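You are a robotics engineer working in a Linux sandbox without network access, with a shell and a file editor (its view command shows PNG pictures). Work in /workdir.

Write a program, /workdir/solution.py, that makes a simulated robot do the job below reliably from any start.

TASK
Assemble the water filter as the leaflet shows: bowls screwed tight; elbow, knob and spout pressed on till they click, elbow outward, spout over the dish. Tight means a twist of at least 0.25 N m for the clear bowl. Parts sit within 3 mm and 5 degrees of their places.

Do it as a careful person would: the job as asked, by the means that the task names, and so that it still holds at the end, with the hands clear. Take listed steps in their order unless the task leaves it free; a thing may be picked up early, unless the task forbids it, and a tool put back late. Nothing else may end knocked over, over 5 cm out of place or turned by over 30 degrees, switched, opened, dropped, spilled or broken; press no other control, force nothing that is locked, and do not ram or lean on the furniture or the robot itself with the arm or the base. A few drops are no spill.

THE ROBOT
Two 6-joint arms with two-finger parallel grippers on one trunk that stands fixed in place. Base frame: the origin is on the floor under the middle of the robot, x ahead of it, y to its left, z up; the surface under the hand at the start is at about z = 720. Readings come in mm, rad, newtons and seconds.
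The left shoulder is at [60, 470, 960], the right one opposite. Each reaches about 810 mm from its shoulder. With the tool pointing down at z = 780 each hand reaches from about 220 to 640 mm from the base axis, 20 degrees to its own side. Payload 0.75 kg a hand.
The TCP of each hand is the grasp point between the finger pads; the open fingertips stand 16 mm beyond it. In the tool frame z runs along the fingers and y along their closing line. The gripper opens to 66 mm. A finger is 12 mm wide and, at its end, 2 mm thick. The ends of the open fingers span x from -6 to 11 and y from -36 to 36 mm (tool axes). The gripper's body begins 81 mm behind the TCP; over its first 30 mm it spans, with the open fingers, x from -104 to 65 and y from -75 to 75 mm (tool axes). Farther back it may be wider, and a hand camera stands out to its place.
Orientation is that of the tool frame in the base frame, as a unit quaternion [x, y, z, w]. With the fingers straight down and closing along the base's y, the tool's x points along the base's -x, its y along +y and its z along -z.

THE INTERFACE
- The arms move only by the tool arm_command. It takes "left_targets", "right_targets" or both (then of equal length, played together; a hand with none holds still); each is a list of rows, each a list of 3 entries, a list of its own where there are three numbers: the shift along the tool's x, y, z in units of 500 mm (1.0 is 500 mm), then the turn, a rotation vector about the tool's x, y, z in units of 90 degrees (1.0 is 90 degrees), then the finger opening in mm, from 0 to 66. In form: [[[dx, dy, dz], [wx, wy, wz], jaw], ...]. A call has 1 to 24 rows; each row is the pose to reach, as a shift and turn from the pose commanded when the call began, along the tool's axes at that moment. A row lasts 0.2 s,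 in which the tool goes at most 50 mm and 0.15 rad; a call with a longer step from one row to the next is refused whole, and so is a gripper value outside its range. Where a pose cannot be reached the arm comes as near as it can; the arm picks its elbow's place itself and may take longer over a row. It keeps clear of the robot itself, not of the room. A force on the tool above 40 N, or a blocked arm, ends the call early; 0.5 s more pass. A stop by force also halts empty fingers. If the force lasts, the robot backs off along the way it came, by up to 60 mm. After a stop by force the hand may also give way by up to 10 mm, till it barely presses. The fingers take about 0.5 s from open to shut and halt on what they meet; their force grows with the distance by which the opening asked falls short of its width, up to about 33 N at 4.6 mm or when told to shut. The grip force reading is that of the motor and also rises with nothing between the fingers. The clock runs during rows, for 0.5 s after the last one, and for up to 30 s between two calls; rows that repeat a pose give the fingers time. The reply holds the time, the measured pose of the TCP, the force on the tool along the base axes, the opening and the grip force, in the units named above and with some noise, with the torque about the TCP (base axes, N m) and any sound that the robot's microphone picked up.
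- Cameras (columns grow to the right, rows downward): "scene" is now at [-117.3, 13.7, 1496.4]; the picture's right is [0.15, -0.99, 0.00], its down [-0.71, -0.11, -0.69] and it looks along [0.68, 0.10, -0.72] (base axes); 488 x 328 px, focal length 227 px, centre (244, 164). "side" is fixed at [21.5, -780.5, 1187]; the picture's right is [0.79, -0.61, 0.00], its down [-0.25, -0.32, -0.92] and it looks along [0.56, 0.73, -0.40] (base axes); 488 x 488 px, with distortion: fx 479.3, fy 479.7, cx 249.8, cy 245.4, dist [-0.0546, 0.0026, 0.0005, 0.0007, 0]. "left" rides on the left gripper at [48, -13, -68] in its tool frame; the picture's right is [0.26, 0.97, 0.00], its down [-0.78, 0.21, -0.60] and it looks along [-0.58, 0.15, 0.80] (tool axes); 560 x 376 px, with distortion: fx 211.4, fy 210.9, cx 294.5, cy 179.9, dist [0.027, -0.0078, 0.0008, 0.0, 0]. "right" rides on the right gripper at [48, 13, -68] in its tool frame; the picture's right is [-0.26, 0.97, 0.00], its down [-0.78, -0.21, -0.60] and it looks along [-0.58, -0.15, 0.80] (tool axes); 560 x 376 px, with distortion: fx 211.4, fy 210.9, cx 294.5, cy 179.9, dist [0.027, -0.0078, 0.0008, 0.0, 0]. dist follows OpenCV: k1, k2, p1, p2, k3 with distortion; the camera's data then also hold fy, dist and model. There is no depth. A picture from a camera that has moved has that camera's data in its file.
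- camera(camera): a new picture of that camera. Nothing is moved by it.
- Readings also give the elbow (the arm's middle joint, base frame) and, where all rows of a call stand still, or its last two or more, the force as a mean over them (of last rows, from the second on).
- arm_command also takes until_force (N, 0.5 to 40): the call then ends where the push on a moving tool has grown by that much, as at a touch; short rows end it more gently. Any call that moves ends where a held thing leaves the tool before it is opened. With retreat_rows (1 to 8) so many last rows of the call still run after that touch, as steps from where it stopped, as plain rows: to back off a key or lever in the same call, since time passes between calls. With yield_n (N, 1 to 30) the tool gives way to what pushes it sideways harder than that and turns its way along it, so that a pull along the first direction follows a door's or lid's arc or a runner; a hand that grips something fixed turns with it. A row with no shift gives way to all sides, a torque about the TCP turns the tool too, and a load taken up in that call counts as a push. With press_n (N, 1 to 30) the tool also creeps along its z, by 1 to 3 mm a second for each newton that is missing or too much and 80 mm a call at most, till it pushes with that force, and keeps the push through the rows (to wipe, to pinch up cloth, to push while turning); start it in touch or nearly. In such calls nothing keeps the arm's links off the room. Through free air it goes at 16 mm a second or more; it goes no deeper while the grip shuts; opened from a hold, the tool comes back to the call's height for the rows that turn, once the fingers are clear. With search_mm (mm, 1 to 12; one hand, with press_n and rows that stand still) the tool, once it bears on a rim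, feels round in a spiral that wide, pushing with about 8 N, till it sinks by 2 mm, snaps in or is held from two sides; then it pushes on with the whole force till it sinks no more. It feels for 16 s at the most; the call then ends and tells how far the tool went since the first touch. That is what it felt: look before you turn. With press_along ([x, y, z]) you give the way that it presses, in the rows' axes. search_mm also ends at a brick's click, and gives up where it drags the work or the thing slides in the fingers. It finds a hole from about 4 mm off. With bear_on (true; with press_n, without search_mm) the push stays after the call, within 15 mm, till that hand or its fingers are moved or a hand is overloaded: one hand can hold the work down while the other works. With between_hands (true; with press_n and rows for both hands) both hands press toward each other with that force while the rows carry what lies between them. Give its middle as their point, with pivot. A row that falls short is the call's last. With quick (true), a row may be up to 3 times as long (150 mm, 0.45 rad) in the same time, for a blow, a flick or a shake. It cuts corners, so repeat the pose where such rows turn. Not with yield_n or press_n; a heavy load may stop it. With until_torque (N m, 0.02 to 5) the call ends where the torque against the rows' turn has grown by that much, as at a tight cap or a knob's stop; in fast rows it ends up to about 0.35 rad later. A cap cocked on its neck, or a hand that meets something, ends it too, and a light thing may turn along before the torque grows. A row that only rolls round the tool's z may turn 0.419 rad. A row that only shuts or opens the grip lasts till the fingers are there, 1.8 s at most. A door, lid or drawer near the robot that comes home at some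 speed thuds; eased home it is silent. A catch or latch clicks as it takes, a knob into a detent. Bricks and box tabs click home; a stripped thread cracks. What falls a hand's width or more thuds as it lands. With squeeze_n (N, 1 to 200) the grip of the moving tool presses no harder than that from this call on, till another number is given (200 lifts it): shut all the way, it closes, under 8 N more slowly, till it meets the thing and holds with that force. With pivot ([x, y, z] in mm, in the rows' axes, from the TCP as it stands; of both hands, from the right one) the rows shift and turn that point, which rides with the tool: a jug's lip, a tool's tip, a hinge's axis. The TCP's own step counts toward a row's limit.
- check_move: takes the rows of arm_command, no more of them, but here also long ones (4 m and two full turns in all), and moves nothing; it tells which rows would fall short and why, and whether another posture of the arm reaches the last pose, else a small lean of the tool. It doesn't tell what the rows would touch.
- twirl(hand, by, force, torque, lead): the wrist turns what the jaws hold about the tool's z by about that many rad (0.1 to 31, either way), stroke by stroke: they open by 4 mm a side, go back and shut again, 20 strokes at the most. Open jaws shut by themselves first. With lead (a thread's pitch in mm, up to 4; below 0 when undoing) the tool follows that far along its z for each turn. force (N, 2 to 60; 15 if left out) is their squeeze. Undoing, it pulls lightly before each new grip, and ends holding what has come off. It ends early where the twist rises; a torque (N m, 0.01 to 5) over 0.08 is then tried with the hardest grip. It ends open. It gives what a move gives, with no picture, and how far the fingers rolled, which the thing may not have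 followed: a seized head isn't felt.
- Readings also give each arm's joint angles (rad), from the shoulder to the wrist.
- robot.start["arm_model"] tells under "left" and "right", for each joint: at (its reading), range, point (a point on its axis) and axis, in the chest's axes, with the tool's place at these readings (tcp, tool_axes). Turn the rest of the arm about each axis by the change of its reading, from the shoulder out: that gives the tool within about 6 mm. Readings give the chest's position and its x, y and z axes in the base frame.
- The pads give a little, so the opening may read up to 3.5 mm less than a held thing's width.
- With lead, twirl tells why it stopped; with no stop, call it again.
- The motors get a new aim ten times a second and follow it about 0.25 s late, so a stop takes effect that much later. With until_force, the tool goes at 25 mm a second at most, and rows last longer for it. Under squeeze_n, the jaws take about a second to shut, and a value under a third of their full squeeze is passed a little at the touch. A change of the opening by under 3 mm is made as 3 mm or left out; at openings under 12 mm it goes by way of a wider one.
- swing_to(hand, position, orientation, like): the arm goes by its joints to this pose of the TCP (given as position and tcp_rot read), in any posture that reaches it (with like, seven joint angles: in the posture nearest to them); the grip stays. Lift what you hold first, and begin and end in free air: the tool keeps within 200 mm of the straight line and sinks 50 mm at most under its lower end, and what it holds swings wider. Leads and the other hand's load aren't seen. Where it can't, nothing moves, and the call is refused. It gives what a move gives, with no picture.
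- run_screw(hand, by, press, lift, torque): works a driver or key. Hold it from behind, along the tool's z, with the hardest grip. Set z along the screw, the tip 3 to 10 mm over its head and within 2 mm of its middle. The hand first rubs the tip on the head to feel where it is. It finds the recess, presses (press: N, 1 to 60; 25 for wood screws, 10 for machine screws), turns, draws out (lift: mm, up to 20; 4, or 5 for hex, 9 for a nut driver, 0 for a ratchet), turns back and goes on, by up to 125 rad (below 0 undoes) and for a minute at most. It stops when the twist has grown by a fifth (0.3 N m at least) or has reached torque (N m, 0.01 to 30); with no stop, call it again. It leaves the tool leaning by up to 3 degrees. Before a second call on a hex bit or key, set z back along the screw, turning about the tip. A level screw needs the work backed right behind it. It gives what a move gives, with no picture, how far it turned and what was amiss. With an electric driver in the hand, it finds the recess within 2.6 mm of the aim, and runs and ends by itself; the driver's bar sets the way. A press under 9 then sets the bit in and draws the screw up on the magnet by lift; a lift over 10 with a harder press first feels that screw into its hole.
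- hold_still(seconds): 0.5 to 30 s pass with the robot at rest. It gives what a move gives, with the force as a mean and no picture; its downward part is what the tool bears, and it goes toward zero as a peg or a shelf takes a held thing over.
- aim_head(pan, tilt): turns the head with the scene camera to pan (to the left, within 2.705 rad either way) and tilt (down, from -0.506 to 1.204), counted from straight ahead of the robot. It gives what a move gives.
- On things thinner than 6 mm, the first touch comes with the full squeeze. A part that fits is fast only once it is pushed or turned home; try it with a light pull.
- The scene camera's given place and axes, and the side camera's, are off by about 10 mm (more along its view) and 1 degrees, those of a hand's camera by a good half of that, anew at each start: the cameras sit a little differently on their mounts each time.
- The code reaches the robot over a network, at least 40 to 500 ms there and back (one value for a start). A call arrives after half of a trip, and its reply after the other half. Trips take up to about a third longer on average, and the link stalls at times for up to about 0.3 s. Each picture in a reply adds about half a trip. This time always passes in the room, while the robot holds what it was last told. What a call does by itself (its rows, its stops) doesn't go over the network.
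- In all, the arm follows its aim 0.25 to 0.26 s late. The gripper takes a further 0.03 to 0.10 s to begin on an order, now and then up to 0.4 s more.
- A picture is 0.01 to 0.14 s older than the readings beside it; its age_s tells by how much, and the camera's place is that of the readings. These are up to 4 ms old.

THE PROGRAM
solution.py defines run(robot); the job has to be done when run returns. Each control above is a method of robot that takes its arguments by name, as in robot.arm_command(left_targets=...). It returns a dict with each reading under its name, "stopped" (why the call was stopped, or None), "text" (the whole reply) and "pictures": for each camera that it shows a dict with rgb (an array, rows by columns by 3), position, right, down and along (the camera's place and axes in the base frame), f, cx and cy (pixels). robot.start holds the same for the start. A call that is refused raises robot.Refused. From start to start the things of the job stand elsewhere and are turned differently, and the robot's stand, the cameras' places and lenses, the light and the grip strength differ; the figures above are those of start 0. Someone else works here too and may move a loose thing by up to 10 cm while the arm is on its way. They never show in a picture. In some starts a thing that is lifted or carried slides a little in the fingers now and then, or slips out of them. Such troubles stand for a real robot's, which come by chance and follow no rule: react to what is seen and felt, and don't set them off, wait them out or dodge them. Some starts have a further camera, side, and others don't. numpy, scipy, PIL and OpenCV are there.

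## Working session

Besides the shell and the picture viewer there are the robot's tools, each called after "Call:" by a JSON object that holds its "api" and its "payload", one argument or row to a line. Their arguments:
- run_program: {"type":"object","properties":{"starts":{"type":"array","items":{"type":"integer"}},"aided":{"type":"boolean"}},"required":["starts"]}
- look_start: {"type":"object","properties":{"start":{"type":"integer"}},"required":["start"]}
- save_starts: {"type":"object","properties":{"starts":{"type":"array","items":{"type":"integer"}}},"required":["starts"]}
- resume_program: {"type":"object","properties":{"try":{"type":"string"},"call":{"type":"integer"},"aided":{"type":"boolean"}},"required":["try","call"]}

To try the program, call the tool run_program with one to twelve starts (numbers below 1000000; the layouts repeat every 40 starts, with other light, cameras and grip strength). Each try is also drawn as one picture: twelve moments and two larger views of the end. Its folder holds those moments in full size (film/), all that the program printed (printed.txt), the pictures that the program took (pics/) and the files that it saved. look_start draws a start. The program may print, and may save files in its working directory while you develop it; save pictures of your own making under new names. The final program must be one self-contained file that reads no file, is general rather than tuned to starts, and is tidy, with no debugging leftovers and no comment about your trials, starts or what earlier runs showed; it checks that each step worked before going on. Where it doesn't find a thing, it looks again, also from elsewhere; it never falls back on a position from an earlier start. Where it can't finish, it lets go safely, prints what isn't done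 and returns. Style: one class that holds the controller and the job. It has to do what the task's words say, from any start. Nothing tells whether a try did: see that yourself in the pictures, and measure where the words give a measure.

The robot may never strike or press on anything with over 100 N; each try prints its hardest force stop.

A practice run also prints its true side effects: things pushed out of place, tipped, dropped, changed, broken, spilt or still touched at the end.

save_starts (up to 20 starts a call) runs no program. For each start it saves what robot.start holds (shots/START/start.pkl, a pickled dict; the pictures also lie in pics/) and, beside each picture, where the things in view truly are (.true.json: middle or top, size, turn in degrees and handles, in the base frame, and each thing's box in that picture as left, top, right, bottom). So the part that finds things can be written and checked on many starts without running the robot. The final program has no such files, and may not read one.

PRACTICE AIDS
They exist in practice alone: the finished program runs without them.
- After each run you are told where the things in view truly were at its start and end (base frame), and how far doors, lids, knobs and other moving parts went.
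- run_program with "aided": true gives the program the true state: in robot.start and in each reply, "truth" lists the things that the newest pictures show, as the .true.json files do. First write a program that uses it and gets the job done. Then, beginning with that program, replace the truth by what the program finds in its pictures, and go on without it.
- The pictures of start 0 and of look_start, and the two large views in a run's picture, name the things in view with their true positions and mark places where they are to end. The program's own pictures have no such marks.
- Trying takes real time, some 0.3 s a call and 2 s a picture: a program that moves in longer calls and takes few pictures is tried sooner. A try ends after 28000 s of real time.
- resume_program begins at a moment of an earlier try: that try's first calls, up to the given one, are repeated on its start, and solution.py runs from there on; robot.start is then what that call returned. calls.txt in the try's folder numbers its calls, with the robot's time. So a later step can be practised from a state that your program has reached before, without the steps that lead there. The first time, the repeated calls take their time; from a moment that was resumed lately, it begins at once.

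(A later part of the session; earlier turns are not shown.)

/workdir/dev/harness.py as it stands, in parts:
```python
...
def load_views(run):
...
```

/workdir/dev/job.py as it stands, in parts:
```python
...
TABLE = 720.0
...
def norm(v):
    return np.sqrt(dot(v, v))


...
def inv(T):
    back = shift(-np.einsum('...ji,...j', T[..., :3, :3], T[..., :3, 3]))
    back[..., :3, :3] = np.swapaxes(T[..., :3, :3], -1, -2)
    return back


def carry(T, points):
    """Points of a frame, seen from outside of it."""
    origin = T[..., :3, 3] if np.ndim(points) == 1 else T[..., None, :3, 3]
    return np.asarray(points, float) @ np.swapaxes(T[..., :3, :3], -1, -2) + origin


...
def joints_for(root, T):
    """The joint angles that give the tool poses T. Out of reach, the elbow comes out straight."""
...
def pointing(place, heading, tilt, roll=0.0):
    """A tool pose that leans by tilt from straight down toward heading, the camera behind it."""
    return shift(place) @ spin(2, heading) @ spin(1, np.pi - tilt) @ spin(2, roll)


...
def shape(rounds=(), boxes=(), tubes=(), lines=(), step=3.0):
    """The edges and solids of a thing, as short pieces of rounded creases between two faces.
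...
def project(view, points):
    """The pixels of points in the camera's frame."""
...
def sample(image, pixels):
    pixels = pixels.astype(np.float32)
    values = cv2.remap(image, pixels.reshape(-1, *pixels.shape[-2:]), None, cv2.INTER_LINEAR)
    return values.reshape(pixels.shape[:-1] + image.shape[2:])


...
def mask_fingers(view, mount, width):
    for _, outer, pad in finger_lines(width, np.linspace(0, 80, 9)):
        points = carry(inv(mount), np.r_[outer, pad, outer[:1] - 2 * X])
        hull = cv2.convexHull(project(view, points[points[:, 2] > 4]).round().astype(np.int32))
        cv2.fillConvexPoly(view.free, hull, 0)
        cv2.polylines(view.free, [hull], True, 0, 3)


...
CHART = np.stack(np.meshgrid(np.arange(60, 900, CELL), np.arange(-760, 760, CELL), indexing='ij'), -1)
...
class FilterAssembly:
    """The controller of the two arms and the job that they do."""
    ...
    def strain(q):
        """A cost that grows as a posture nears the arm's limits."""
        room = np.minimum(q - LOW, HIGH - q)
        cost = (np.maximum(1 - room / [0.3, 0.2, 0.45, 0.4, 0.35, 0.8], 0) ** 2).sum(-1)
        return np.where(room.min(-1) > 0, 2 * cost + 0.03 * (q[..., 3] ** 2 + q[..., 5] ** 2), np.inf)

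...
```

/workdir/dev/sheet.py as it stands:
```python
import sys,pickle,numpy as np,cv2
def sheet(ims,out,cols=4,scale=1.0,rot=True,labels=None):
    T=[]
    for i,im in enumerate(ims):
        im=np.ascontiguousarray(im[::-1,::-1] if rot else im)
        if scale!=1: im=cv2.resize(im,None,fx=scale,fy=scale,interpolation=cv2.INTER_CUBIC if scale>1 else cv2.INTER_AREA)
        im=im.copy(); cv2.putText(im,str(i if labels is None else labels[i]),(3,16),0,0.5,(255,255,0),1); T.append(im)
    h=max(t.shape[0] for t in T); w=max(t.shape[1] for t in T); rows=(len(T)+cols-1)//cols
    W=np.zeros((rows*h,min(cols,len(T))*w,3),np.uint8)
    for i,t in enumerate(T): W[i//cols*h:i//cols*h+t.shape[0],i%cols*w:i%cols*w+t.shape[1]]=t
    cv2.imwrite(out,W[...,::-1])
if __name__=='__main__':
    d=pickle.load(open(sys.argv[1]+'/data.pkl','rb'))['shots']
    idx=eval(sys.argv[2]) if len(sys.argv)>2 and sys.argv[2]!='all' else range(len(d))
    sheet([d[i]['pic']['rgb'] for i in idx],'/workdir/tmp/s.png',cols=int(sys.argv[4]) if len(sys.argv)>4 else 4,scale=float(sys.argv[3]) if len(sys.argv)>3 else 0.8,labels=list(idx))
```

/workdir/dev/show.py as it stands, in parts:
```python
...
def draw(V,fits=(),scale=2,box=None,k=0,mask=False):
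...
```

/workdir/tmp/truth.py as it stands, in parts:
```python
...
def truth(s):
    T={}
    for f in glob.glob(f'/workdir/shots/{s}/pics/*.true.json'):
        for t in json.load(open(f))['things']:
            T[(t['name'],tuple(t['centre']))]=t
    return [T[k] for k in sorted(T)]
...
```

```bash
cd /workdir; cat dev/src/e_plan.py dev/src/f_handle.py; cat dev/harness.py; cat dev/build.py; cat solution.py
```

```text
    # ------------------------------------------------------------ planning

    def obstacles(self, without=()):
        """The room and pose of all that stands about."""
        things = [(thing.kind.room, thing.pose) for thing in self.things
                  if thing.pose is not None and not any(thing is other for other in without)]
        return [(BASE.room, self.base), (RACK, self.base), (BENCH, np.eye(4))] + self.fixtures + things

    @staticmethod
    def gaps(points, radii, obstacles):
        """The gap between each ball and the nearest obstacle, up to 30 mm."""
        gap = np.minimum(points[..., 2] - TABLE - radii, 30)
        radii, (x, y, z) = np.broadcast_to(radii, gap.shape), np.moveaxis(points, -1, 0).copy()
        reach = radii + 30
        for room, pose in obstacles:
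            corners, pad = carry(pose, room.balls[:, :3]), room.balls[:, 3].max() + 2
            low, high = corners.min(0) - pad, corners.max(0) + pad
            near = (z - reach < high[2]) & (y + reach > low[1]) & (y - reach < high[1]) & (x + reach > low[0]) & (x - reach < high[0])
            if near.any():
                gap[near] = np.minimum(gap[near], distance(room, carry(inv(pose), points[near])) - radii[near])
        return gap

    def clearance(self, arm, q, balls, obstacles):
        """The least gap around the forearm and the balls that ride with the tool, for each posture."""
        frames = links(arm.root + arm.errors[:3], q + arm.errors[3:9])
        points = np.concatenate([carry(frames[-1], balls[:, :3]), carry(frames[2], np.outer((-50, -110, -170), Z))], -2)
        return self.gaps(points, np.r_[balls[:, 3], 40, 40, 40], obstacles).min(-1)

    def swept_balls(self, arm):
        balls = hand_balls(arm.side, min(arm.jaw, 66) if arm.load is None else arm.load.width)
        if arm.load is None:
            return balls
        load = arm.load.thing.kind.room.balls
        return np.r_[balls, np.c_[carry(arm.load.pose, load[:, :3]), load[:, 3]]]

    @staticmethod
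    def strain(q):
        """A cost that grows as a posture nears the arm's limits."""
        room = np.minimum(q - LOW, HIGH - q)
        cost = (np.maximum(1 - room / [0.3, 0.2, 0.45, 0.4, 0.35, 0.8], 0) ** 2).sum(-1)
        return np.where(room.min(-1) > 0, 2 * cost + 0.03 * (q[..., 3] ** 2 + q[..., 5] ** 2), np.inf)

    def route(self, arm, goal):
        """A fine path in joint space that keeps clear of everything, through random waypoints if need be.

        Away from its ends it stays above the loose parts, since any of them may have been moved.
        """
        ends, balls = np.array([self.joints(arm), goal]), self.swept_balls(arm)
        obstacles, lever = self.obstacles([arm.load.thing] if arm.load else []), [600, 600, 500, 200, 280, 110]

        def room(q):
            height = (carry(self.tool(arm, q), balls[:, :3])[..., 2] - balls[:, 3]).min(-1) - TABLE
            return np.c_[self.clearance(arm, q, balls, obstacles), height]

        spread = self.random.uniform([-0.2, -0.6, -0.35, -0.2, -0.35, -0.2], [0.2, 0, 0.35, 0.2, 0.35, 0.2], (80, 6))
        share = np.clip(self.random.uniform(-0.7, 1.7, (80, 1)), 0, 1)
        nodes = ends[0] + share * (ends[1] - ends[0]) + spread * self.random.uniform(0.2, 1, (80, 1))
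        raised = (ends + np.arange(0.08, 0.5, 0.08)[:, None, None] * [0, -1, 0, 0, 0.5, 0]).reshape(-1, 6)
        nodes = np.clip(np.r_[raised, nodes], LOW, HIGH)
        nodes, at_ends = np.r_[ends, [arm.home], nodes[(room(nodes) > [20, 115]).all(1)]], room(ends) - [1, 8]
        lengths, checked = norm((nodes[:, None] - nodes) * lever) + 60, set()
        for _ in range(400):
            total, before = dijkstra(lengths, indices=1, return_predecessors=True)
            node, path = 0, []
            while node != 1 and np.isfinite(total[0]):
                leg = node, before[node]
                path.append(np.linspace(*nodes[list(leg)], int(lengths[leg] / 12)))
                if leg not in checked:
                    away = norm((path[-1][:, None] - ends) * lever)[..., None]
                    if (room(path[-1]) < np.minimum((at_ends + away * [0.1, 0.45]).min(1), [18, 110])).any():
                        lengths[leg] = lengths[leg[::-1]] = 0
                        break
                    checked.add(leg)
                node = leg[1]
            if node == 1:
                return np.concatenate(path)
        raise Trouble('there is no free way for the arm')

    def travel(self, arm, goal):
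        """Goes to a posture through free air, the other arm out of the way."""
        for other in self.arms:
            if other is not arm and norm(self.joints(other) - other.home) > 0.15:
                self.follow(other, self.route(other, other.home), afresh=not other.adrift)
                self.swing(other, other.home)
        if self.follow(arm, self.route(arm, goal), 30 if arm.load else 42, afresh=not arm.adrift):
            raise Trouble('the arm met something on its way')

    def handling_costs(self, arm, thing, pose, rise, turns, holds=None):
        """The cost and tool pose of each hold on a thing at this pose, at the best of the turns about its z."""
        kind, holds = thing.kind, np.arange(len(thing.kind.holds)) if holds is None else holds
        T = pose @ spin(2, np.asarray(turns, float)) @ kind.holds[holds, None]
        q = self.solve(arm, np.stack([T, T @ shift(-STAND_OFF / 2 * Z), T @ shift(-STAND_OFF * Z), shift(rise * Z) @ T]))
        cost = self.strain(q).max(0) + np.where(np.abs(q - q[0]).max((0, -1)) > 1.0, np.inf, 0) + 0.6 * (1 + T[..., 2, 2])
        others = self.obstacles([thing])
        for width in np.unique(kind.widths[holds]):
            balls = hand_balls(arm.side, opening_for(width))
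            for stage in range(4):
                live = np.isfinite(cost) & (kind.widths[holds, None] == width)
                if live.any():
                    gap = self.clearance(arm, q[stage][live], balls, others)
                    cost[live] += np.where(gap < 1.2, np.inf, (stage == 0) * 3 / np.maximum(gap, 1))
        best = np.arange(len(holds)), cost.argmin(1)
        return cost[best] + self.self_collisions(arm, kind)[holds], T[best]

    @staticmethod
    def self_collisions(arm, kind):
        """Infinite for the holds in which the open hand would touch the thing itself."""
        balls = np.array([hand_balls(arm.side, opening_for(width)) for width in kind.widths])
        gaps = [distance(kind.room, carry(kind.holds @ shift(-back * Z), balls[..., :3])) - balls[..., 3] for back in (0, 15, 30)]
        return np.where(np.min(gaps, (0, 2)) < 2, np.inf, 0)

    def free_sites(self, thing):
        """A few roomy places on the table, spread over where the hands reach best."""
        x, y = mesh(np.arange(-165, 140, 15.0), np.arange(-420, 430, 15.0))
        places = carry(self.base, np.c_[x, y, 0 * x])
        room = self.gaps(places + 45 * Z, 40.0, [(r, shift(45 * Z) @ pose) for r, pose in self.obstacles([thing])] + self.obstacles([thing]))
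        return places[room > 0]

    def plan(self, thing):
        """The next move of a thing toward its seat: the arm, the hold, and where it is taken and put."""
        kind, goal = thing.kind, self.base @ thing.seat
        turns = AROUND if kind.symmetric else [0]
        moves = []
        for arm in self.arms:
            take, take_at = self.handling_costs(arm, thing, thing.pose, LIFT, turns)
            put, put_at = self.handling_costs(arm, thing, shift(kind.drop * Z) @ goal, kind.rise, turns)
            x, _, z = carry(inv(arm.mount) @ inv(kind.holds), np.zeros(3))[:, [1, 0, 2]].T
            put += 4 * np.clip((np.abs(x) / np.maximum(z, 1) - 0.45) / 0.3, 0, 1)
            hold = np.argmin(take + put + kind.penalties)
            moves.append(NS(cost=(take + put + kind.penalties)[hold], arm=arm, hold=hold, take=take_at[hold], put=put_at[hold], final=True))
        return min(moves, key=lambda move: move.cost)

    # ------------------------------------------------------------ taking and putting

    def screens(self, thing):
        """The shapes that may hide a thing, or the base, from a camera."""
        near = [(other.kind.form, other.pose) for other in self.things
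                if other is not thing and other.pose is not None and other.name != 'ring']
        return near + ([(BASE.form, self.base)] if thing else [])

    def refit(self, views, thing, guess, mm=10, degrees=10, reaches=(14, 8, 5, 3, 2)):
        """Fits a resting thing, which is free to slide and turn on the table and hardly else."""
        tilt = 6 if thing.name == 'spout' else 1.5
        return fit(views, thing.kind.form, guess, belief((mm, mm, tilt), (tilt, tilt, degrees), inv(guess) @ shift(guess[:3, 3])), reaches, self.screens(thing))

    def take(self, thing, move):
        arm, kind = move.arm, thing.kind
        hold, width = inv(thing.pose) @ move.take, kind.widths[move.hold]
        arm.jaw = opening_for(width)
        self.travel(arm, self.solve(arm, move.take @ shift(-STAND_OFF * Z)))
        for back in (25, 0):
            view = self.look(arm)
            result = self.refit([view], thing, thing.pose, *((10, 10) if back else (3, 4, (6, 3, 2))))
            self.note('close', thing.name, result.share, result.count, untwist(inv(thing.pose) @ result.pose) * [1, 1, 1, 57, 57, 57], view=view, fits=[result])
            if result.share < 0.4:
                raise Trouble(f'the {thing.name} is not where it was')
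            thing.pose = result.pose
            if back:
                self.glide(arm, thing.pose @ hold @ shift(-back * Z))
        self.arrive(arm, thing.pose @ hold, 8 * Z, self.tool(arm)[:3, 2], 0.9)
        self.set_jaw(arm, 0, squeeze_n=kind.squeeze)
        pose = inv(self.tool(arm)) @ thing.pose
        pose[1, 3] -= carry(pose @ hold, PAD)[1]
        arm.load = NS(thing=thing, pose=pose, width=width)
        self.note('gripped', self.reading(arm, 'width'), self.reading(arm, 'grasp_force'))
        self.glide(arm, shift(LIFT * Z) @ self.tool(arm))
        self.check_load(arm)

    def check_load(self, arm, mm=3, degrees=5):
        """Sees how the load sits between the pads, where it may have slid or swung."""
        load, view = arm.load, self.look(arm)
        if not max(load.width - 6, 1.5) < view.width < load.width + 4:
            raise Trouble(f'the {load.thing.name} is not in the hand')
        known = belief((mm, 0.4, mm), (degrees / 3, degrees, degrees / 3), inv(load.pose) @ shift(PAD))
        result = fit([view], load.thing.kind.form, view.tool @ load.pose, known, (14, 8, 5, 3, 2))
        self.note('held', load.thing.name, result.share, result.count, untwist(inv(view.tool @ load.pose) @ result.pose) * [1, 1, 1, 57, 57, 57],
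                  self.reading(arm, 'width'), view=view, fits=[result])
        if result.share > 0.35:
            load.pose = inv(view.tool) @ result.pose
        load.thing.pose = view.tool @ load.pose
        return view

    def check_base(self, view):
        result = fit([view], BASE.form, self.base, belief(2, 0.4), (8, 5, 3, 2), self.screens(None))
        self.note('base', result.share, result.count, untwist(inv(self.base) @ result.pose) * [1, 1, 1, 57, 57, 57], view=view, fits=[result])
        return result.pose

    def track_base(self, view):
        """Follows the base, which slides under a light push, and all that sits on it."""
        seen = self.check_base(view)
        self.base = shift([*seen[:2, 3], TABLE]) @ spin(2, untwist(seen)[5])
        for thing in self.things:
            if thing.done:
                thing.pose = self.base @ thing.seat
        return seen

    def aligned(self, arm, seat):
        """The tool pose that has the load on this seat, turned as it is now if it is round."""
        if arm.load.thing.kind.symmetric:
            seat = frame(seat[:3, 3], seat[:3, 2], (self.tool(arm) @ arm.load.pose)[:3, 0])
        return seat @ inv(arm.load.pose)

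    def hover(self, thing, move, height):
        """Brings the load to this height over its seat and returns the tool pose that would seat it."""
        arm = move.arm
        seat = frame((self.base @ thing.seat)[:3, 3], Z, (move.put @ arm.load.pose)[:3, 0] if thing.kind.symmetric else (self.base @ thing.seat)[:3, 0])
        self.travel(arm, self.solve(arm, shift((thing.kind.drop + thing.kind.rise) * Z) @ seat @ inv(arm.load.pose)))
        goal = self.aligned(arm, self.track_base(self.check_load(arm, 2, 3)) @ thing.seat)
        self.glide(arm, shift((thing.kind.drop + thing.kind.rise) * Z) @ goal)
        self.arrive(arm, shift(height * Z) @ goal, arm.load.pose[:3, 3], -Z)
        return goal

    def release(self, arm):
        load, arm.load = arm.load, None
        load.thing.pose = self.tool(arm) @ load.pose
        self.set_jaw(arm, opening_for(load.width))
        self.glide(arm, self.tool(arm) @ shift(-STAND_OFF * Z))
import pickle,time,os,sys,copy,traceback
from show import *
import job
class Counted:
    def __init__(s,robot,n=0): s.r=robot; s.n=n; s.start=robot.start; s.Refused=robot.Refused; s.truth=robot.start.get('truth'); s.log=[]; s.pic=None; s.wait=0
    def __getattr__(s,name):
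        f=getattr(s.r,name)
        def call(**kw):
            t=time.time(); r=f(**kw); s.n+=1; s.wait+=time.time()-t
            if r.get('truth'): s.truth=r['truth']
            if name=='camera': s.pic=r['pictures'][kw['camera']]
            else:
                o={k:(len(v) if k.endswith('targets') else np.round(v,2).tolist() if isinstance(v,(list,float)) else v) for k,v in kw.items()}
                with open('calls_dev.txt','a') as g: g.write(f"#{s.n} {name} {o} :: {r['text']}\n".replace('\n',' | ')+'\n')
            return r
        return call
def fmt(w):
    if isinstance(w,(float,np.floating)): return f'{w:.2f}'
    if isinstance(w,np.ndarray): return '['+' '.join(f'{x:.1f}' if abs(x)>=3 else f'{x:.2f}' for x in w.ravel())+']'
    return str(w)
class Dev(job.FilterAssembly):
    def __init__(s,robot,resume=None):
        s.t0=time.time()
        if not resume: super().__init__(Counted(robot))
        else:
            s.robot=Counted(robot)
            st=pickle.load(open(f'/workdir/runs/{resume[0]}/state{resume[1]}.pkl','rb')); s.__dict__.update(st); s.robot.n=resume[1]
    def note(s,*words,view=None,fits=(),loud=False):
        line=f'#{s.robot.n} '+' '.join(fmt(w) for w in words)
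        with open('log.txt','a') as f: f.write(line+'\n')
        if loud: print(line)
        if view is not None:
            os.makedirs('ov',exist_ok=True); im=draw(view,fits,2)
            cv2.imwrite(f"ov/{s.robot.n:04d}_{words[0].split()[0]}.jpg",(im[::-1,::-1] if hasattr(view,'arm') else im)[...,::-1],[1,92])
    def follow(s,arm,path,*a,**k):
        q0,aim0,tr0=s.joints(arm),arm.aim.copy(),arm.trend.copy(); r=super().follow(arm,path,*a,**k)
        with open('servo.pkl','ab') as f: pickle.dump(dict(n=s.robot.n,arm=arm.name,q0=q0,goal=path[-1],q1=s.joints(arm),aim0=aim0,aim1=arm.aim,tr0=tr0,tr1=arm.trend,k=k,stop=r,adrift=arm.adrift,F=s.reading(arm,'wrist_force')),f)
        return r
    def look(s,c):
        v=super().look(c); v.raw=s.robot.pic; v.truth=s.robot.truth; return v
    def say(s,*w,**k): s.note(*w,loud=True,**k)
    def checkpoint(s,tag=''):
        pickle.dump({k:v for k,v in s.__dict__.items() if k not in('robot','t0') and not callable(v)},open(f'state{s.robot.n}.pkl','wb')); s.note('checkpoint',tag)
    def keep(s,view,tag=''):
        "save a view for offline work"
        d=NS(picture=view.raw,table=s.tables[view.arm.name if hasattr(view,'arm') else 'scene'],pose=view.pose,tag=tag,n=s.robot.n,truth=view.truth,base=s.base,
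             **(dict(arm=view.arm.name,mount=view.arm.mount,q=view.q,width=view.width) if hasattr(view,'arm') else {}))
        with open('views.pkl','ab') as f: pickle.dump(d,f)
    def true(s,name):
        return [t for t in s.robot.start['truth'] if name in t['name']]
    def done(s): print(f'calls {s.robot.n} real {time.time()-s.t0:.0f}s cpu {time.process_time():.0f}s sim {s.reply["clock"]}')
def load_views(run):
    out=[]
    with open(f'/workdir/runs/{run}/views.pkl','rb') as f:
        while True:
            try: d=pickle.load(f)
            except EOFError: return out
            V=make_view(d.picture,d.table); V.__dict__.update({k:v for k,v in d.__dict__.items() if k!='picture'}); V.raw=d.picture['rgb']
            if hasattr(d,'mount'): mask_fingers(V,d.mount,d.width)
            out.append(V)
NAMEMAP={'red seal ring':'ring','sediment candle':'sediment','carbon candle':'carbon','ceramic candle':'ceramic','drip dish':'dish','drip grid':'grid','clear bowl':'bowl','blue inlet elbow':'elbow','green knob':'knob','chrome spout':'spout'}
def true_world(J,truth,off=(0,0,0)):
    "things from truth; lying ones get candidate poses"
    J.things=[]; J.fixtures=[]
    for t in truth:
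        c=np.array(t['centre'])+off
        if t['name']=='leaflet': J.fixtures.append((LEAFLET,shift([c[0],c[1],720])@spin(2,np.radians(t['yaw']+90))@shift([-96,0,0])@spin(1,np.radians(27))))
        if t['name'] not in NAMEMAP: continue
        n=NAMEMAP[t['name']]; mid=dict(elbow=(8.3,0,17),spout=(35,0,78)).get(n,(0,0,t['size'][2]/2))
        th=NS(name=n,kind=KINDS[n],true=t,pose=shift(c-mid),options=None,seat=None,done=False)
        if t['tilt']>20:
            th.options=[shift(c)@spin(2,y)@spin(1,np.radians(t['tilt']))@spin(2,r)@shift(-np.array(mid)) for y in np.radians(t['yaw']+np.arange(0,360,90 if n=='bowl' else 30)) for r in((0,) if n=='bowl' else (np.pi/2,-np.pi/2))]; th.pose=th.options[0]
        J.things.append(th)
def seats(J):
    by=lambda n:sorted([t for t in J.things if t.name==n],key=lambda t:-t.pose[1,3])
    for y,r,c,b in zip(NECKS,by('ring'),('sediment','carbon','ceramic'),by('bowl')):
        r.seat=shift([0,y,DECK]); by(c)[0].seat=shift([0,y,DECK]); b.seat=shift([0,y,DECK+4])
    by('elbow')[0].seat=shift([*INLET,DECK])@spin(2,np.pi/2); by('knob')[0].seat=shift([*TAP,DECK]); by('dish')[0].seat=shift([*SEAT,TRAY]); by('grid')[0].seat=shift([*SEAT,TRAY+19])
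    by('spout')[0].seat=shift([*OUTLET,DECK])@spin(2,np.arctan2(SEAT[1]-OUTLET[1],SEAT[0]-OUTLET[0])); return by
def cheat(J):
    "initial world from truth, lying things resolved by edge fits in two views"
    tr=J.robot.start['truth']; true_world(J,tr,np.r_[J.base[:2,3]-J.true('base')[0]['centre'][:2],0]); J.fixtures.append((STAND,J.base@shift([95,-326,0])))
    for a in J.arms:
        V=[]
        for T in(pointing([400,330*a.side,960],-0.2*a.side,0.0),pointing([500,330*a.side,930],-0.4*a.side,0.1),pointing([430,160*a.side,940],-0.5*a.side,0.1)):
            J.travel(a,J.solve(a,T)); V.append(J.look(a)); J.keep(V[-1],'survey')
        for th in J.things:
            if th.options and (th.name=='bowl')==(a.side>0):
                F=max((J.refit(V,th,T,reaches=(10,6,3,2)) for T in th.options),key=lambda F:F.count); th.pose=F.pose; J.note('found',th.name,F.share,F.count,F.pose[:3,3],F.pose[:3,2],th.true['yaw'])
    seats(J)
def named(J,n): return sorted([t for t in J.things if t.name==n],key=lambda t:-(t.seat[1,3]))
def state(J,a,tag=''):
    r=J.reply; J.say(tag,'stop',r['stopped'],'tcp',J.tool(a)[:3,3],*(['load',untwist(inv(J.base@a.load.thing.seat)@J.tool(a)@a.load.pose)*[1,1,1,57,57,57]] if a.load else []),'F',J.reading(a,'wrist_force'),'M',J.reading(a,'moment'),'w',J.reading(a,'width'),J.reading(a,'grasp_force'),
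        ' | '.join(l for l in r['text'].split('\n') if not l.startswith(('left_','right_','chest','head','clock'))))
def where(J,a,n):
    J.look(a); b=np.array(J.true('base')[0]['centre'])
    for t in J.robot.truth:
        if n in t['name'] or 'base' in t['name']: J.say('  truth',t['name'],np.array(t['centre'])-b+[0,0,26],t['yaw'],t['tilt'],t['foot_top_z'])
def resume(robot,run,n):
    J=Dev(robot,(run,n))
    for t in J.things: t.kind=KINDS[t.name]
    for a in J.arms:
        if not hasattr(a,'given_mount'):
            a.given_mount=inv(J.read_pose(a))@camera_pose(robot.camera(camera=a.name)['pictures'][a.name]); J.robot.n+=1; a.lag=LAG.copy(); a.lag_info=np.tile(np.diag([1, 10, 4, 100.0]), (6, 1, 1))
        if a.load: a.load.thing.kind=KINDS[a.load.thing.name]
    return J
def state(J,a,tag=''):
    r=J.reply; J.say(tag,'tcp',J.tool(a)[:3,3]-J.base[:3,3],*(['load',untwist(inv(J.base@a.load.thing.seat)@J.tool(a)@a.load.pose)*[1,1,1,57,57,57]] if a.load else []),'F',J.reading(a,'wrist_force'),'M',J.reading(a,'moment'),'w',J.reading(a,'width'),J.reading(a,'grasp_force'),
        ' | '.join(l for l in r['text'].split('\n') if not l.startswith(('left','right','chest','head','clock','stops so'))))
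import glob,sys
def text(): return ''.join(open(f).read() for f in sorted(glob.glob('/workdir/dev/src/*.py')))
if __name__=='__main__':
    open('/workdir/dev/job.py','w').write(text()); compile(text(),'job.py','exec'); print(text().count('\n'),'lines')
import sys; sys.path.insert(0,'/workdir/dev')
from harness import *
def run(robot):
    J=Dev(robot); V=J.calibrate()
    for v in V: J.keep(v,'survey')
    J.checkpoint('calibrated'); J.say(J.base[:2,3]-J.true('base')[0]['centre'][:2]); J.done()
```

```bash
cd /workdir; cat dev/show.py dev/ov.py dev/pics.py; cat runs/022_start12/solution.py; cat tmp/truth.py; python3 -c "
import sys; sys.path.insert(0,'tmp')
from truth import *
import json
for t in (truth(0).values() if isinstance(truth(0),dict) else truth(0)): print(t)
"
```

```text
from job import *
from sheet import sheet
np.set_printoptions(precision=2,suppress=True,linewidth=220)
def draw(V,fits=(),scale=2,box=None,k=0,mask=False):
    "fits: fit results (k = index of this view in the fit) or (form, pose)"
    rgb=V.rgb*110
    if mask: rgb=rgb+(V.free==0)[...,None]*np.array([60,0,0])
    im=cv2.resize(np.clip(rgb,0,255).astype(np.uint8),None,fx=scale,fy=scale,interpolation=cv2.INTER_CUBIC); allp=[]
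    for F in fits:
        if isinstance(F,tuple): T=inv(V.pose)@F[1]; E=find_edges(V,F[0],T,2)
        else: T=inv(V.pose)@F.pose; E=F.edges[k]
        if not len(E.points): continue
        uv=project(V,carry(T,E.points)); r=dot(E.normal,E.at-uv); allp.append(uv)
        for p,w,e in zip(uv,E.weight,r):
            cv2.circle(im,tuple(((p+0.5)*scale*16-8).astype(int)),8 if scale<3 else 16,(255,255,0) if w>0 and abs(e)<1.2 else (255,0,255),-1,cv2.LINE_AA,4)
    if box is not None:
        if len(box)==2: c=(allp[0].min(0)+allp[0].max(0))/2 if allp else V.centre; box=(c[0]-box[0]/2,c[1]-box[1]/2,*box)
        x,y,w,h=box; x=int(np.clip(x,0,V.rgb.shape[1]-w)); y=int(np.clip(y,0,V.rgb.shape[0]-h)); im=im[int(y*scale):int((y+h)*scale),int(x*scale):int((x+w)*scale)]
    return im
def ortho(v,o,eu,ev,ur,vr,k=2,g=20,frame_=None):
    "plane o+u*eu+v*ev; k px per mm; grid g"
    U,W=np.meshgrid(np.arange(ur[0],ur[1],np.sign(ur[1]-ur[0])/k),np.arange(vr[0],vr[1],np.sign(vr[1]-vr[0])/k)); P=np.asarray(o,float)+U[...,None]*eu+W[...,None]*ev
    Q=carry(inv(v.pose),P); im=(np.clip(sample(v.rgb,project(v,Q))/1.8,0,1)**0.7*255*(Q[...,2:]>5)).astype(np.uint8); l=im.copy()
    for u in range(int(min(ur))//g*g+g,int(max(ur)),g): x=int(abs(u-ur[0])*k); cv2.line(l,(x,0),(x,9999),(255,255,0),1); cv2.putText(im,str(u),(x-10,im.shape[0]-4),0,0.33,(255,255,0))
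    for w in range(int(min(vr))//g*g+g,int(max(vr)),g): y=int(abs(w-vr[0])*k); cv2.line(l,(0,y),(9999,y),(255,255,0),1); cv2.putText(im,str(w),(0,y-2),0,0.33,(255,255,0))
    return cv2.addWeighted(im,0.75,l,0.25,0)
import sys,glob,cv2,re
from sheet import sheet
run=glob.glob(f'/workdir/runs/{sys.argv[1]}*')[0]; F=sorted(glob.glob(run+'/ov/*')); sel=sys.argv[2]
if re.fullmatch(r'[\d,-]+',sel):
    N=[n for p in sel.split(',') for n in range(int(p.split('-')[0]),int(p.split('-')[-1])+1)]; F=[f for f in F if int(f.split('/')[-1][:4]) in N]
else: F=[f for f in F if re.search(sel,f.split('/')[-1])]
sc=float(sys.argv[3]) if len(sys.argv)>3 else 0.4; cols=int(sys.argv[4]) if len(sys.argv)>4 else 3
I=[cv2.imread(f)[...,::-1] for f in F[:24]]
if len(sys.argv)>5: x,y,w,h=map(int,sys.argv[5].split(',')); I=[i[y:y+h,x:x+w] for i in I]
sheet(I,'/workdir/tmp/s.png',cols=cols,scale=sc,rot=False,labels=[f.split('/')[-1][:-4] for f in F])
import sys,glob,cv2
from sheet import sheet
run=glob.glob(f'/workdir/runs/{sys.argv[1]}*')[0]; F=sorted(glob.glob(run+'/pics/*.png')); F=[F[i] for i in eval(sys.argv[2])]
I=[cv2.imread(f)[::-1,::-1,::-1] for f in F]
if len(sys.argv)>5: x,y,w,h=map(int,sys.argv[5].split(',')); I=[i[y:y+h,x:x+w] for i in I]
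sheet([(255*(i/255)**0.7).astype('uint8') for i in I],'/workdir/tmp/s.png',cols=int(sys.argv[4]),scale=float(sys.argv[3]),rot=False,labels=[f.split('/')[-1][:-4] for f in F])
import sys; sys.path.insert(0,'/workdir/dev')
from harness import *
def tb(J,a):
    v=J.look(a); J.note('pic',view=v); J.keep(v); J.say([{k:v for k,v in t.items() if k in('centre','yaw','tilt')} for t in J.robot.truth if ('bowl' in t['name'] and t['tilt']<45) or 'base' in t['name']]); return v
def run(robot):
    J=resume(robot,'018_start12',316)
    th=named(J,'bowl')[0]; m=J.plan(th); a=m.arm; J.say(m.cost,m.hold,np.degrees(angle(m.put[:3,2],-Z)))
    J.take(th,m); state(J,a,'taken'); g=J.hover(th,m,99); state(J,a,'hover')
    J.arrive(a,shift(60*Z)@g,a.load.pose[:3,3],-Z,1); J.arrive(a,shift(20*Z)@g,a.load.pose[:3,3],-Z); state(J,a,'low'); tb(J,a)
    J.press(a,5,search_mm=3); state(J,a,'search'); tb(J,a)
    J.release(a); J.swing(a,J.joints(a)); J.track_base(tb(J,a))
    seat=J.base@th.seat; th.pose=shift(8*Z)@seat; a.jaw=66
    T=pointing(seat[:3,3]+96*Z,-0.8,0)@shift([-2.5,0,0]); J.travel(a,J.solve(a,shift(50*Z)@T)); B0=J.base; T=J.track_base(tb(J,a))@inv(B0)@T
    J.arrive(a,T,8*Z,-Z); state(J,a,'top'); J.checkpoint('top')
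    for i in range(3):
        J.reply=J.robot.twirl(hand=a.name,by=3.14,force=15,torque=0.3,lead=3); state(J,a,'twirl'); tb(J,a)
    print([t for t in J.robot.truth if 'bowl' in t['name']][0])
    J.done()
import json,glob,pickle
def truth(s):
    T={}
    for f in glob.glob(f'/workdir/shots/{s}/pics/*.true.json'):
        for t in json.load(open(f))['things']:
            T[(t['name'],tuple(t['centre']))]=t
    return [T[k] for k in sorted(T)]
if __name__=='__main__':
  for s in range(40):
    T=truth(s)
    o=f'{s:2d}'
    for n in ['filter base','chrome spout','blue inlet elbow','leaflet']:
        for t in T:
            if t['name']==n: o+=f" {n.split()[-1]} {[int(x) for x in t['centre']]} y{int(t['yaw'])} t{t['tilt']}"
    o+=' | '+' '.join(f"{t['name'].split()[-1]}:t{t['tilt']},z{int(t['centre'][2])}" for t in T if (t['name'].split()[-1] in('candle','dish','grid','knob','ring') and t['tilt']!=0) or (t['name']=='clear bowl' and (t['tilt']!=92 or t['centre'][2]!=748)))
    print(o)
  import numpy as np
  for n in ['bowl','candle','dish','grid','knob','elbow','spout','ring']:
    P=np.array([t['centre'] for s in range(40) for t in truth(s) if t['name'].endswith(n)])
    print(n,len(P),P.min(0),P.max(0))
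{'name': 'blue inlet elbow', 'centre': [455.0, -432.0, 729.0], 'size': [36.0, 19.0, 34.0], 'yaw': -60.0, 'tilt': 92, 'foot_top_z': [717.0, 740.0]}
{'name': 'carbon candle', 'centre': [491.0, 352.0, 767.0], 'size': [41.0, 41.0, 95.0], 'yaw': 129.0, 'tilt': 0, 'foot_top_z': [720.0, 815.0], 'box': [352, 155, 369, 193]}
{'name': 'ceramic candle', 'centre': [382.0, 397.0, 767.0], 'size': [41.0, 41.0, 95.0], 'yaw': -106.0, 'tilt': 0, 'foot_top_z': [720.0, 815.0], 'box': [391, 111, 439, 153]}
{'name': 'chrome spout', 'centre': [689.0, -293.0, 730.0], 'size': [90.0, 42.0, 157.0], 'yaw': -14.0, 'tilt': 89, 'foot_top_z': [698.0, 762.0]}
{'name': 'clear bowl', 'centre': [391.0, 258.0, 748.0], 'size': [58.0, 58.0, 99.0], 'yaw': -57.0, 'tilt': 92, 'foot_top_z': [717.0, 779.0], 'box': [309, 93, 369, 139]}
{'name': 'clear bowl', 'centre': [637.0, 153.0, 748.0], 'size': [58.0, 58.0, 99.0], 'yaw': 56.0, 'tilt': 92, 'foot_top_z': [717.0, 779.0], 'box': [243, 184, 286, 221]}
{'name': 'clear bowl', 'centre': [658.0, 455.0, 748.0], 'size': [58.0, 58.0, 99.0], 'yaw': 155.0, 'tilt': 92, 'foot_top_z': [717.0, 779.0], 'box': [355, 216, 374, 243]}
{'name': 'drip dish', 'centre': [544.0, -294.0, 732.0], 'size': [56.0, 56.0, 24.0], 'yaw': -94.0, 'tilt': 0, 'foot_top_z': [720.0, 744.0], 'box': [21, 119, 68, 149]}
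{'name': 'drip grid', 'centre': [418.0, -246.0, 727.0], 'size': [56.0, 56.0, 14.0], 'yaw': -118.0, 'tilt': 0, 'foot_top_z': [720.0, 734.0], 'box': [20, 52, 66, 90]}
{'name': 'filter base', 'centre': [525.0, 2.0, 746.0], 'size': [447.0, 100.0, 52.0], 'yaw': -90.0, 'tilt': 0, 'foot_top_z': [720.0, 772.0], 'box': [77, 113, 309, 189]}
{'name': 'green knob', 'centre': [557.0, -381.0, 730.0], 'size': [28.0, 28.0, 21.0], 'yaw': 80.0, 'tilt': 0, 'foot_top_z': [720.0, 741.0], 'box': [-4, 124, 13, 138]}
{'name': 'red seal ring', 'centre': [413.0, 131.0, 734.0], 'size': [58.0, 58.0, 4.0], 'yaw': -87.0, 'tilt': 0, 'foot_top_z': [732.0, 736.0], 'box': [255, 99, 285, 129]}
{'name': 'red seal ring', 'centre': [414.0, -56.0, 734.0], 'size': [58.0, 58.0, 4.0], 'yaw': -86.0, 'tilt': 0, 'foot_top_z': [732.0, 736.0], 'box': [146, 76, 182, 110]}
{'name': 'red seal ring', 'centre': [415.0, 55.0, 734.0], 'size': [58.0, 58.0, 4.0], 'yaw': -94.0, 'tilt': 0, 'foot_top_z': [732.0, 736.0], 'box': [213, 90, 245, 122]}
{'name': 'sediment candle', 'centre': [644.0, 362.0, 767.0], 'size': [41.0, 41.0, 95.0], 'yaw': -2.0, 'tilt': 0, 'foot_top_z': [720.0, 815.0], 'box': [335, 204, 359, 242]}
```

View /workdir/start0/pics/000_scene.png

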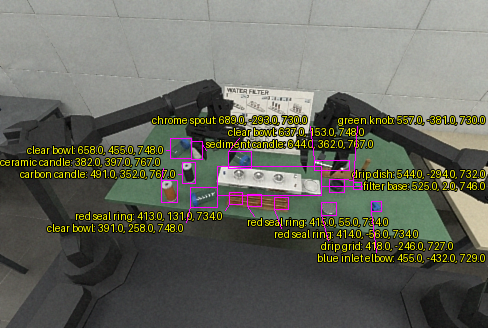

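```bash
cd /workdir; tail -30 runs/022_start12/log.txt; cat runs/022_start12/printed.txt | tail -20; ls runs/022_start12 runs/018_start12 runs/020_start12; cat runs/020_start12/solution.py
```

```text
#316 1.97 3 70.00
#320 close bowl 0.21 46 [-0.00 -2.55 -24.9 -1.15 0.43 -0.05]
#316 1.97 3 70.00
Traceback (most recent call last):
  File "solution.py", line 8, in run
    J.take(th,m); state(J,a,'taken'); g=J.hover(th,m,99); state(J,a,'hover')
    ~~~~~~^^^^^^
  File "/workdir/dev/job.py", line 973, in take
    raise Trouble(f'the {thing.name} is not where it was')
job.Trouble: the bowl is not where it was
runs/018_start12:
calls.txt
calls_dev.txt
film
film.png
log.txt
ov
pics
printed.txt
servo.pkl
solution.py
state247.pkl
state316.pkl

runs/020_start12:
calls.txt
calls_dev.txt
film
film.png
log.txt
ov
pics
printed.txt
servo.pkl
solution.py
state120.pkl
state142.pkl
state151.pkl
state91.pkl

runs/022_start12:
calls.txt
calls_dev.txt
film
film.png
log.txt
ov
pics
printed.txt
servo.pkl
solution.py
import sys; sys.path.insert(0,'/workdir/dev')
from harness import *
def run(robot):
    J=resume(robot,'012_start12',72)
    for th in named(J,'ring'):
        m=J.plan(th); a=m.arm; J.take(th,m)
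        seat=frame((J.base@th.seat)[:3,3],Z,(m.put@a.load.pose)[:3,0])
        J.travel(a,J.solve(a,shift(34*Z)@seat@inv(a.load.pose))); g=J.aligned(a,J.track_base(J.check_load(a,2,3))@th.seat)
        c=(g@a.load.pose)[:3,3]; h=unit((carry(g,[2.5,0,14])-c)*[1,1,0]); far=frame(c-25*h,Z,h); J.say('tip below ring bottom',(c-carry(g,[2.5,0,16]))[2])
        P=lambda deg,z,o: far@shift([-o,0,15.2+z])@spin(1,-np.radians(deg))@inv(far)@g
        pt=carry(inv(g),c)
        J.arrive(a,P(10,5,2.5),pt,-Z); J.checkpoint('hover')
        for k,T in enumerate((P(10,-3,2.5),P(10,-3,-2),P(4,-3,-2))):
            J.glide(a,T,3); state(J,a,k); J.note('hook',view=J.look(a))
        a.load=None; J.set_jaw(a,12); J.glide(a,shift(40*Z)@J.tool(a)); th.done=True; J.track_base(J.look(a)); J.say([(t['centre'],t['tilt']) for t in J.robot.truth if 'ring' in t['name']])
    J.checkpoint('rings'); J.done()
```

```bash
cd /workdir; cat > tmp/v1.py <<'E'
import sys; sys.path.insert(0,'/workdir/dev')
from harness import *
V=load_views(sys.argv[1])
sheet([draw(v,(),1)[::-1,::-1] for v in V],'/workdir/tmp/s.png',cols=3,scale=1,rot=False,labels=[str(i) for i in range(len(V))])
E
python3 tmp/v1.py 023_start3
```

```text
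(no output)
```

View /workdir/tmp/s.png

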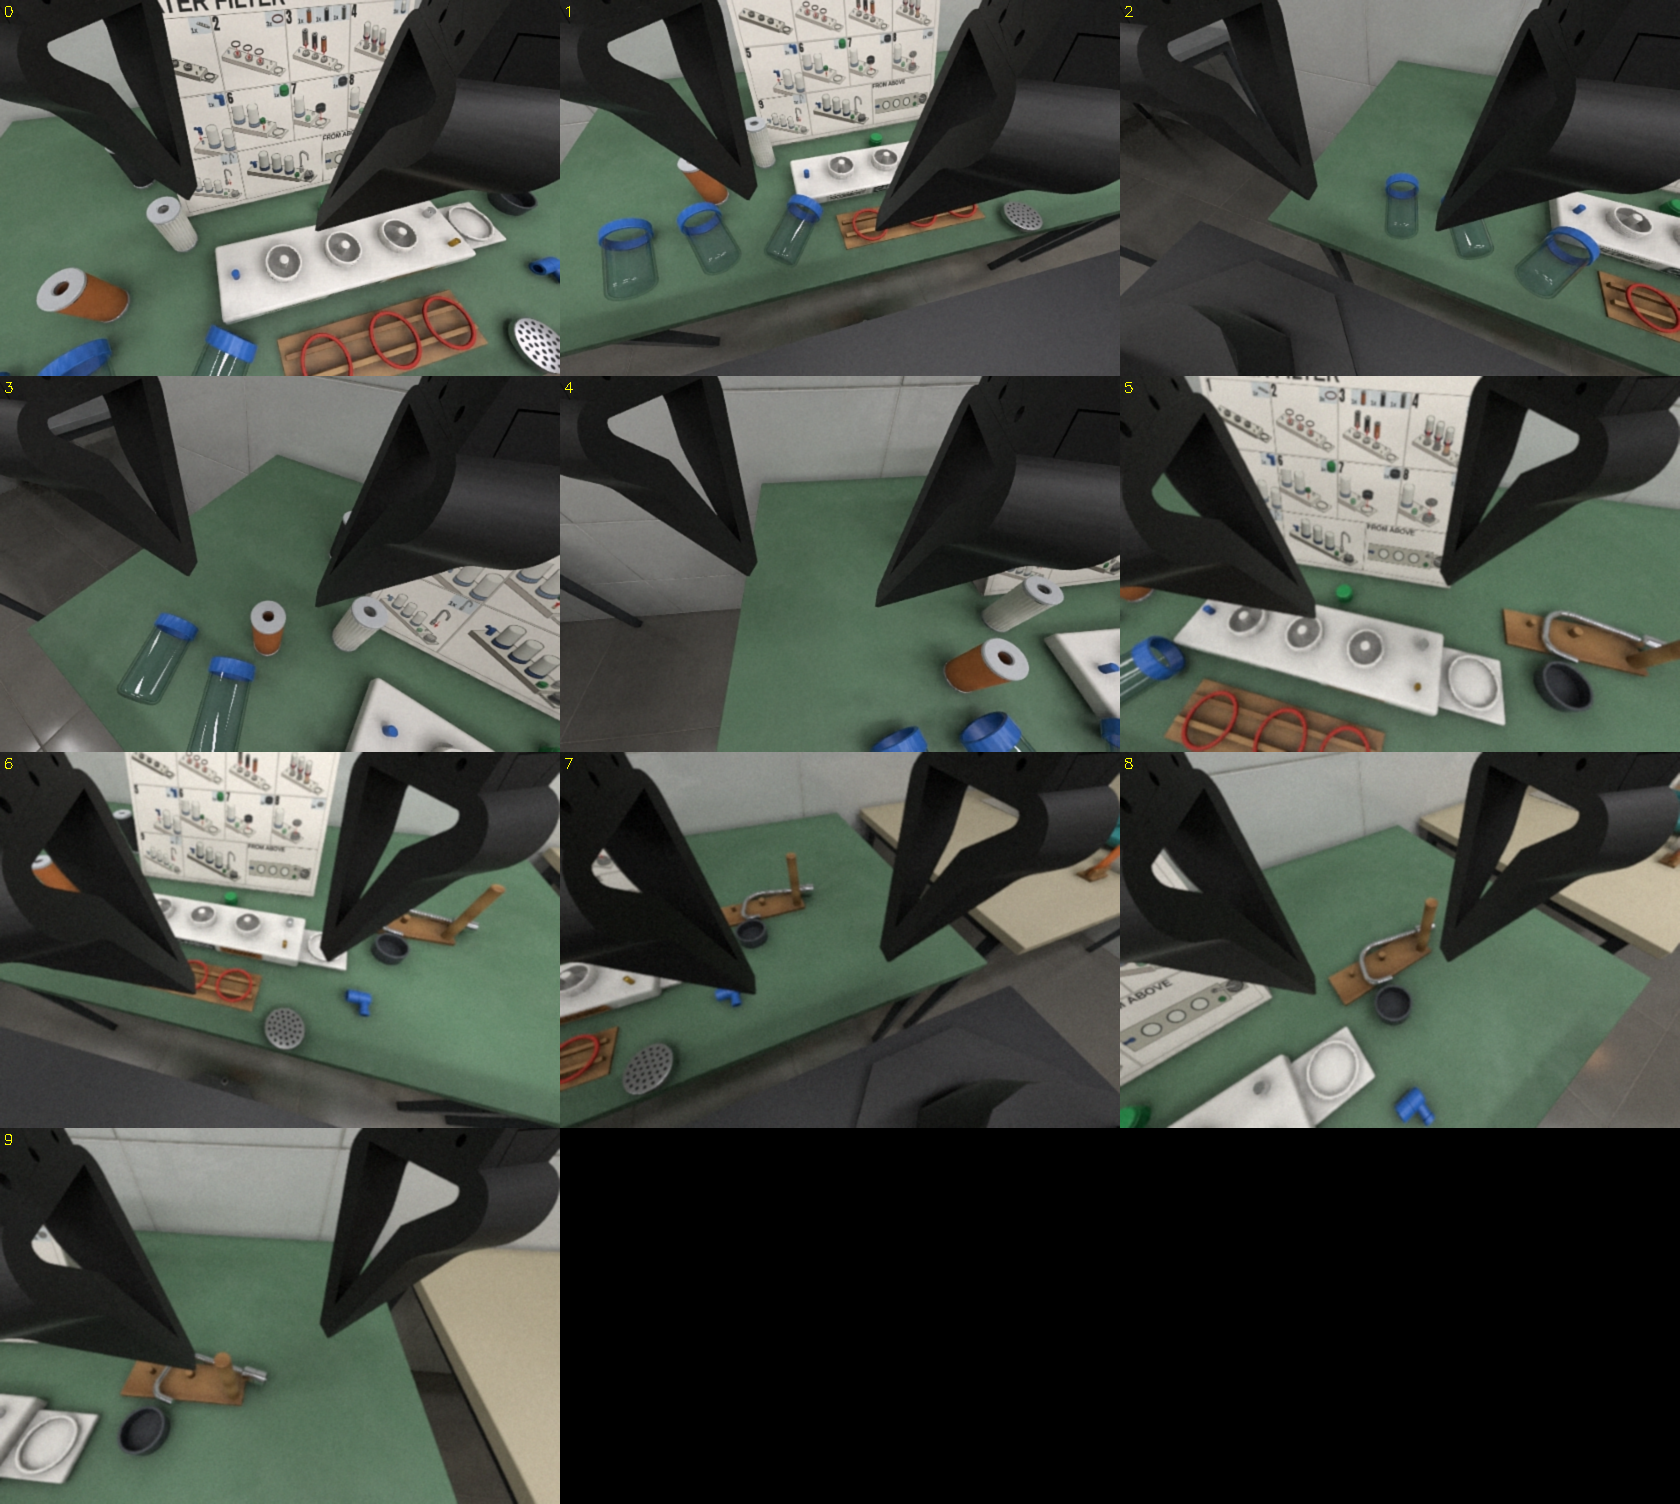

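```bash
cd /workdir; cat > tmp/cov.py <<'E'
import sys; sys.path.insert(0,'/workdir/dev')
from harness import *
V=load_views('023_start3')
def cover(poses,side,jaws):
    v0=V[0] if side>0 else V[5]; root=np.array([60,470*side,960.]); cnt=0
    for (x,y,z,h,t),w in zip(poses,jaws):
        v=copy.copy(v0); v.free=np.ones_like(v0.free); mask_fingers(v,v0.mount,w)
        T=pointing([x,y*side,z],h*side,t); q=joints_for(root,T); v.pose=T@v0.mount
        if side>0: print(q,job.FilterAssembly.strain(q))
        ok=1
        for dx,dy,hh in((0,0,0),(25,0,30),(-25,0,0),(0,25,15),(0,-25,15)):
            P=np.dstack([CHART+[dx,dy],np.full(CHART.shape[:2],TABLE+hh)]); L=carry(inv(v.pose),P)
            ok=ok*sample(v.free,project(v,L))*(L[...,2]>0.5*norm(L))*(norm(L)<520)
        cnt=cnt+ok
    return cnt
def show(poses,jaws):
    c=cover(poses,1,jaws)+cover(poses,-1,jaws)
    im=cv2.applyColorMap((np.minimum(c,5)*50).astype(np.uint8),cv2.COLORMAP_JET)
    cv2.rectangle(im,(int((760-580)/4),int((200-60)/4)),(int((760+560)/4),int((760-60)/4)),(255,255,255))
    return cv2.resize(im[::-1,::-1],None,fx=1.5,fy=1.5)
A=[(400,120,965,-.5,0),(230,170,965,-.5,0),(200,400,965,.1,0),(400,300,965,.35,0),(460,500,965,-.35,0)]
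B=[(490,130,1010,-.4,.2),(400,120,965,-.5,0),(230,170,965,-.4,0),(250,330,965,-.1,-.1),(250,470,965,.1,0),(400,330,965,.1,0),(420,500,965,-.1,0),(550,470,965,-.1,0.1),(540,310,1010,0,.25)]
cv2.imwrite('tmp/s.png',np.hstack([show(A,[66]*5),show(B,[66]*9)]))
E
python3 tmp/cov.py
```

```text
[-0.8   0.47  1.21  0.    1.45 -0.3 ] 0.0026980186079771018
[-1.06  0.    1.89  0.    1.25 -0.56] 0.00924898756889167
[-0.46 -0.65  2.46  0.    1.34 -0.56] 0.2596218360432891
[-0.46  0.11  1.75  0.    1.28 -0.81] 0.019860672948981858
[ 0.07  0.18  1.66 -0.    1.3   0.42] 0.005415176705904479
[-0.69  0.57  0.92  0.06  1.46 -0.29] 0.009184876772379367
[-0.8   0.47  1.21  0.    1.45 -0.3 ] 0.0026980186079771018
[-1.06  0.    1.89  0.    1.25 -0.66] 0.012880471484907174
[-0.59 -0.29  2.2  -0.05  1.32 -0.48] 0.006997674706856536
[ 0.   -0.52  2.38  0.    1.28 -0.1 ] 0.06281556396605434
[-0.39  0.07  1.8   0.    1.27 -0.49] 0.007220858139773516
[ 0.08  0.05  1.83 -0.    1.26  0.18] 0.001006221324528474
[ 0.    0.41  1.32 -0.01  1.31  0.11] 0.0003435713522124665
[-0.36  0.35  1.27  0.09  1.28 -0.37] 0.00438442226396963
```

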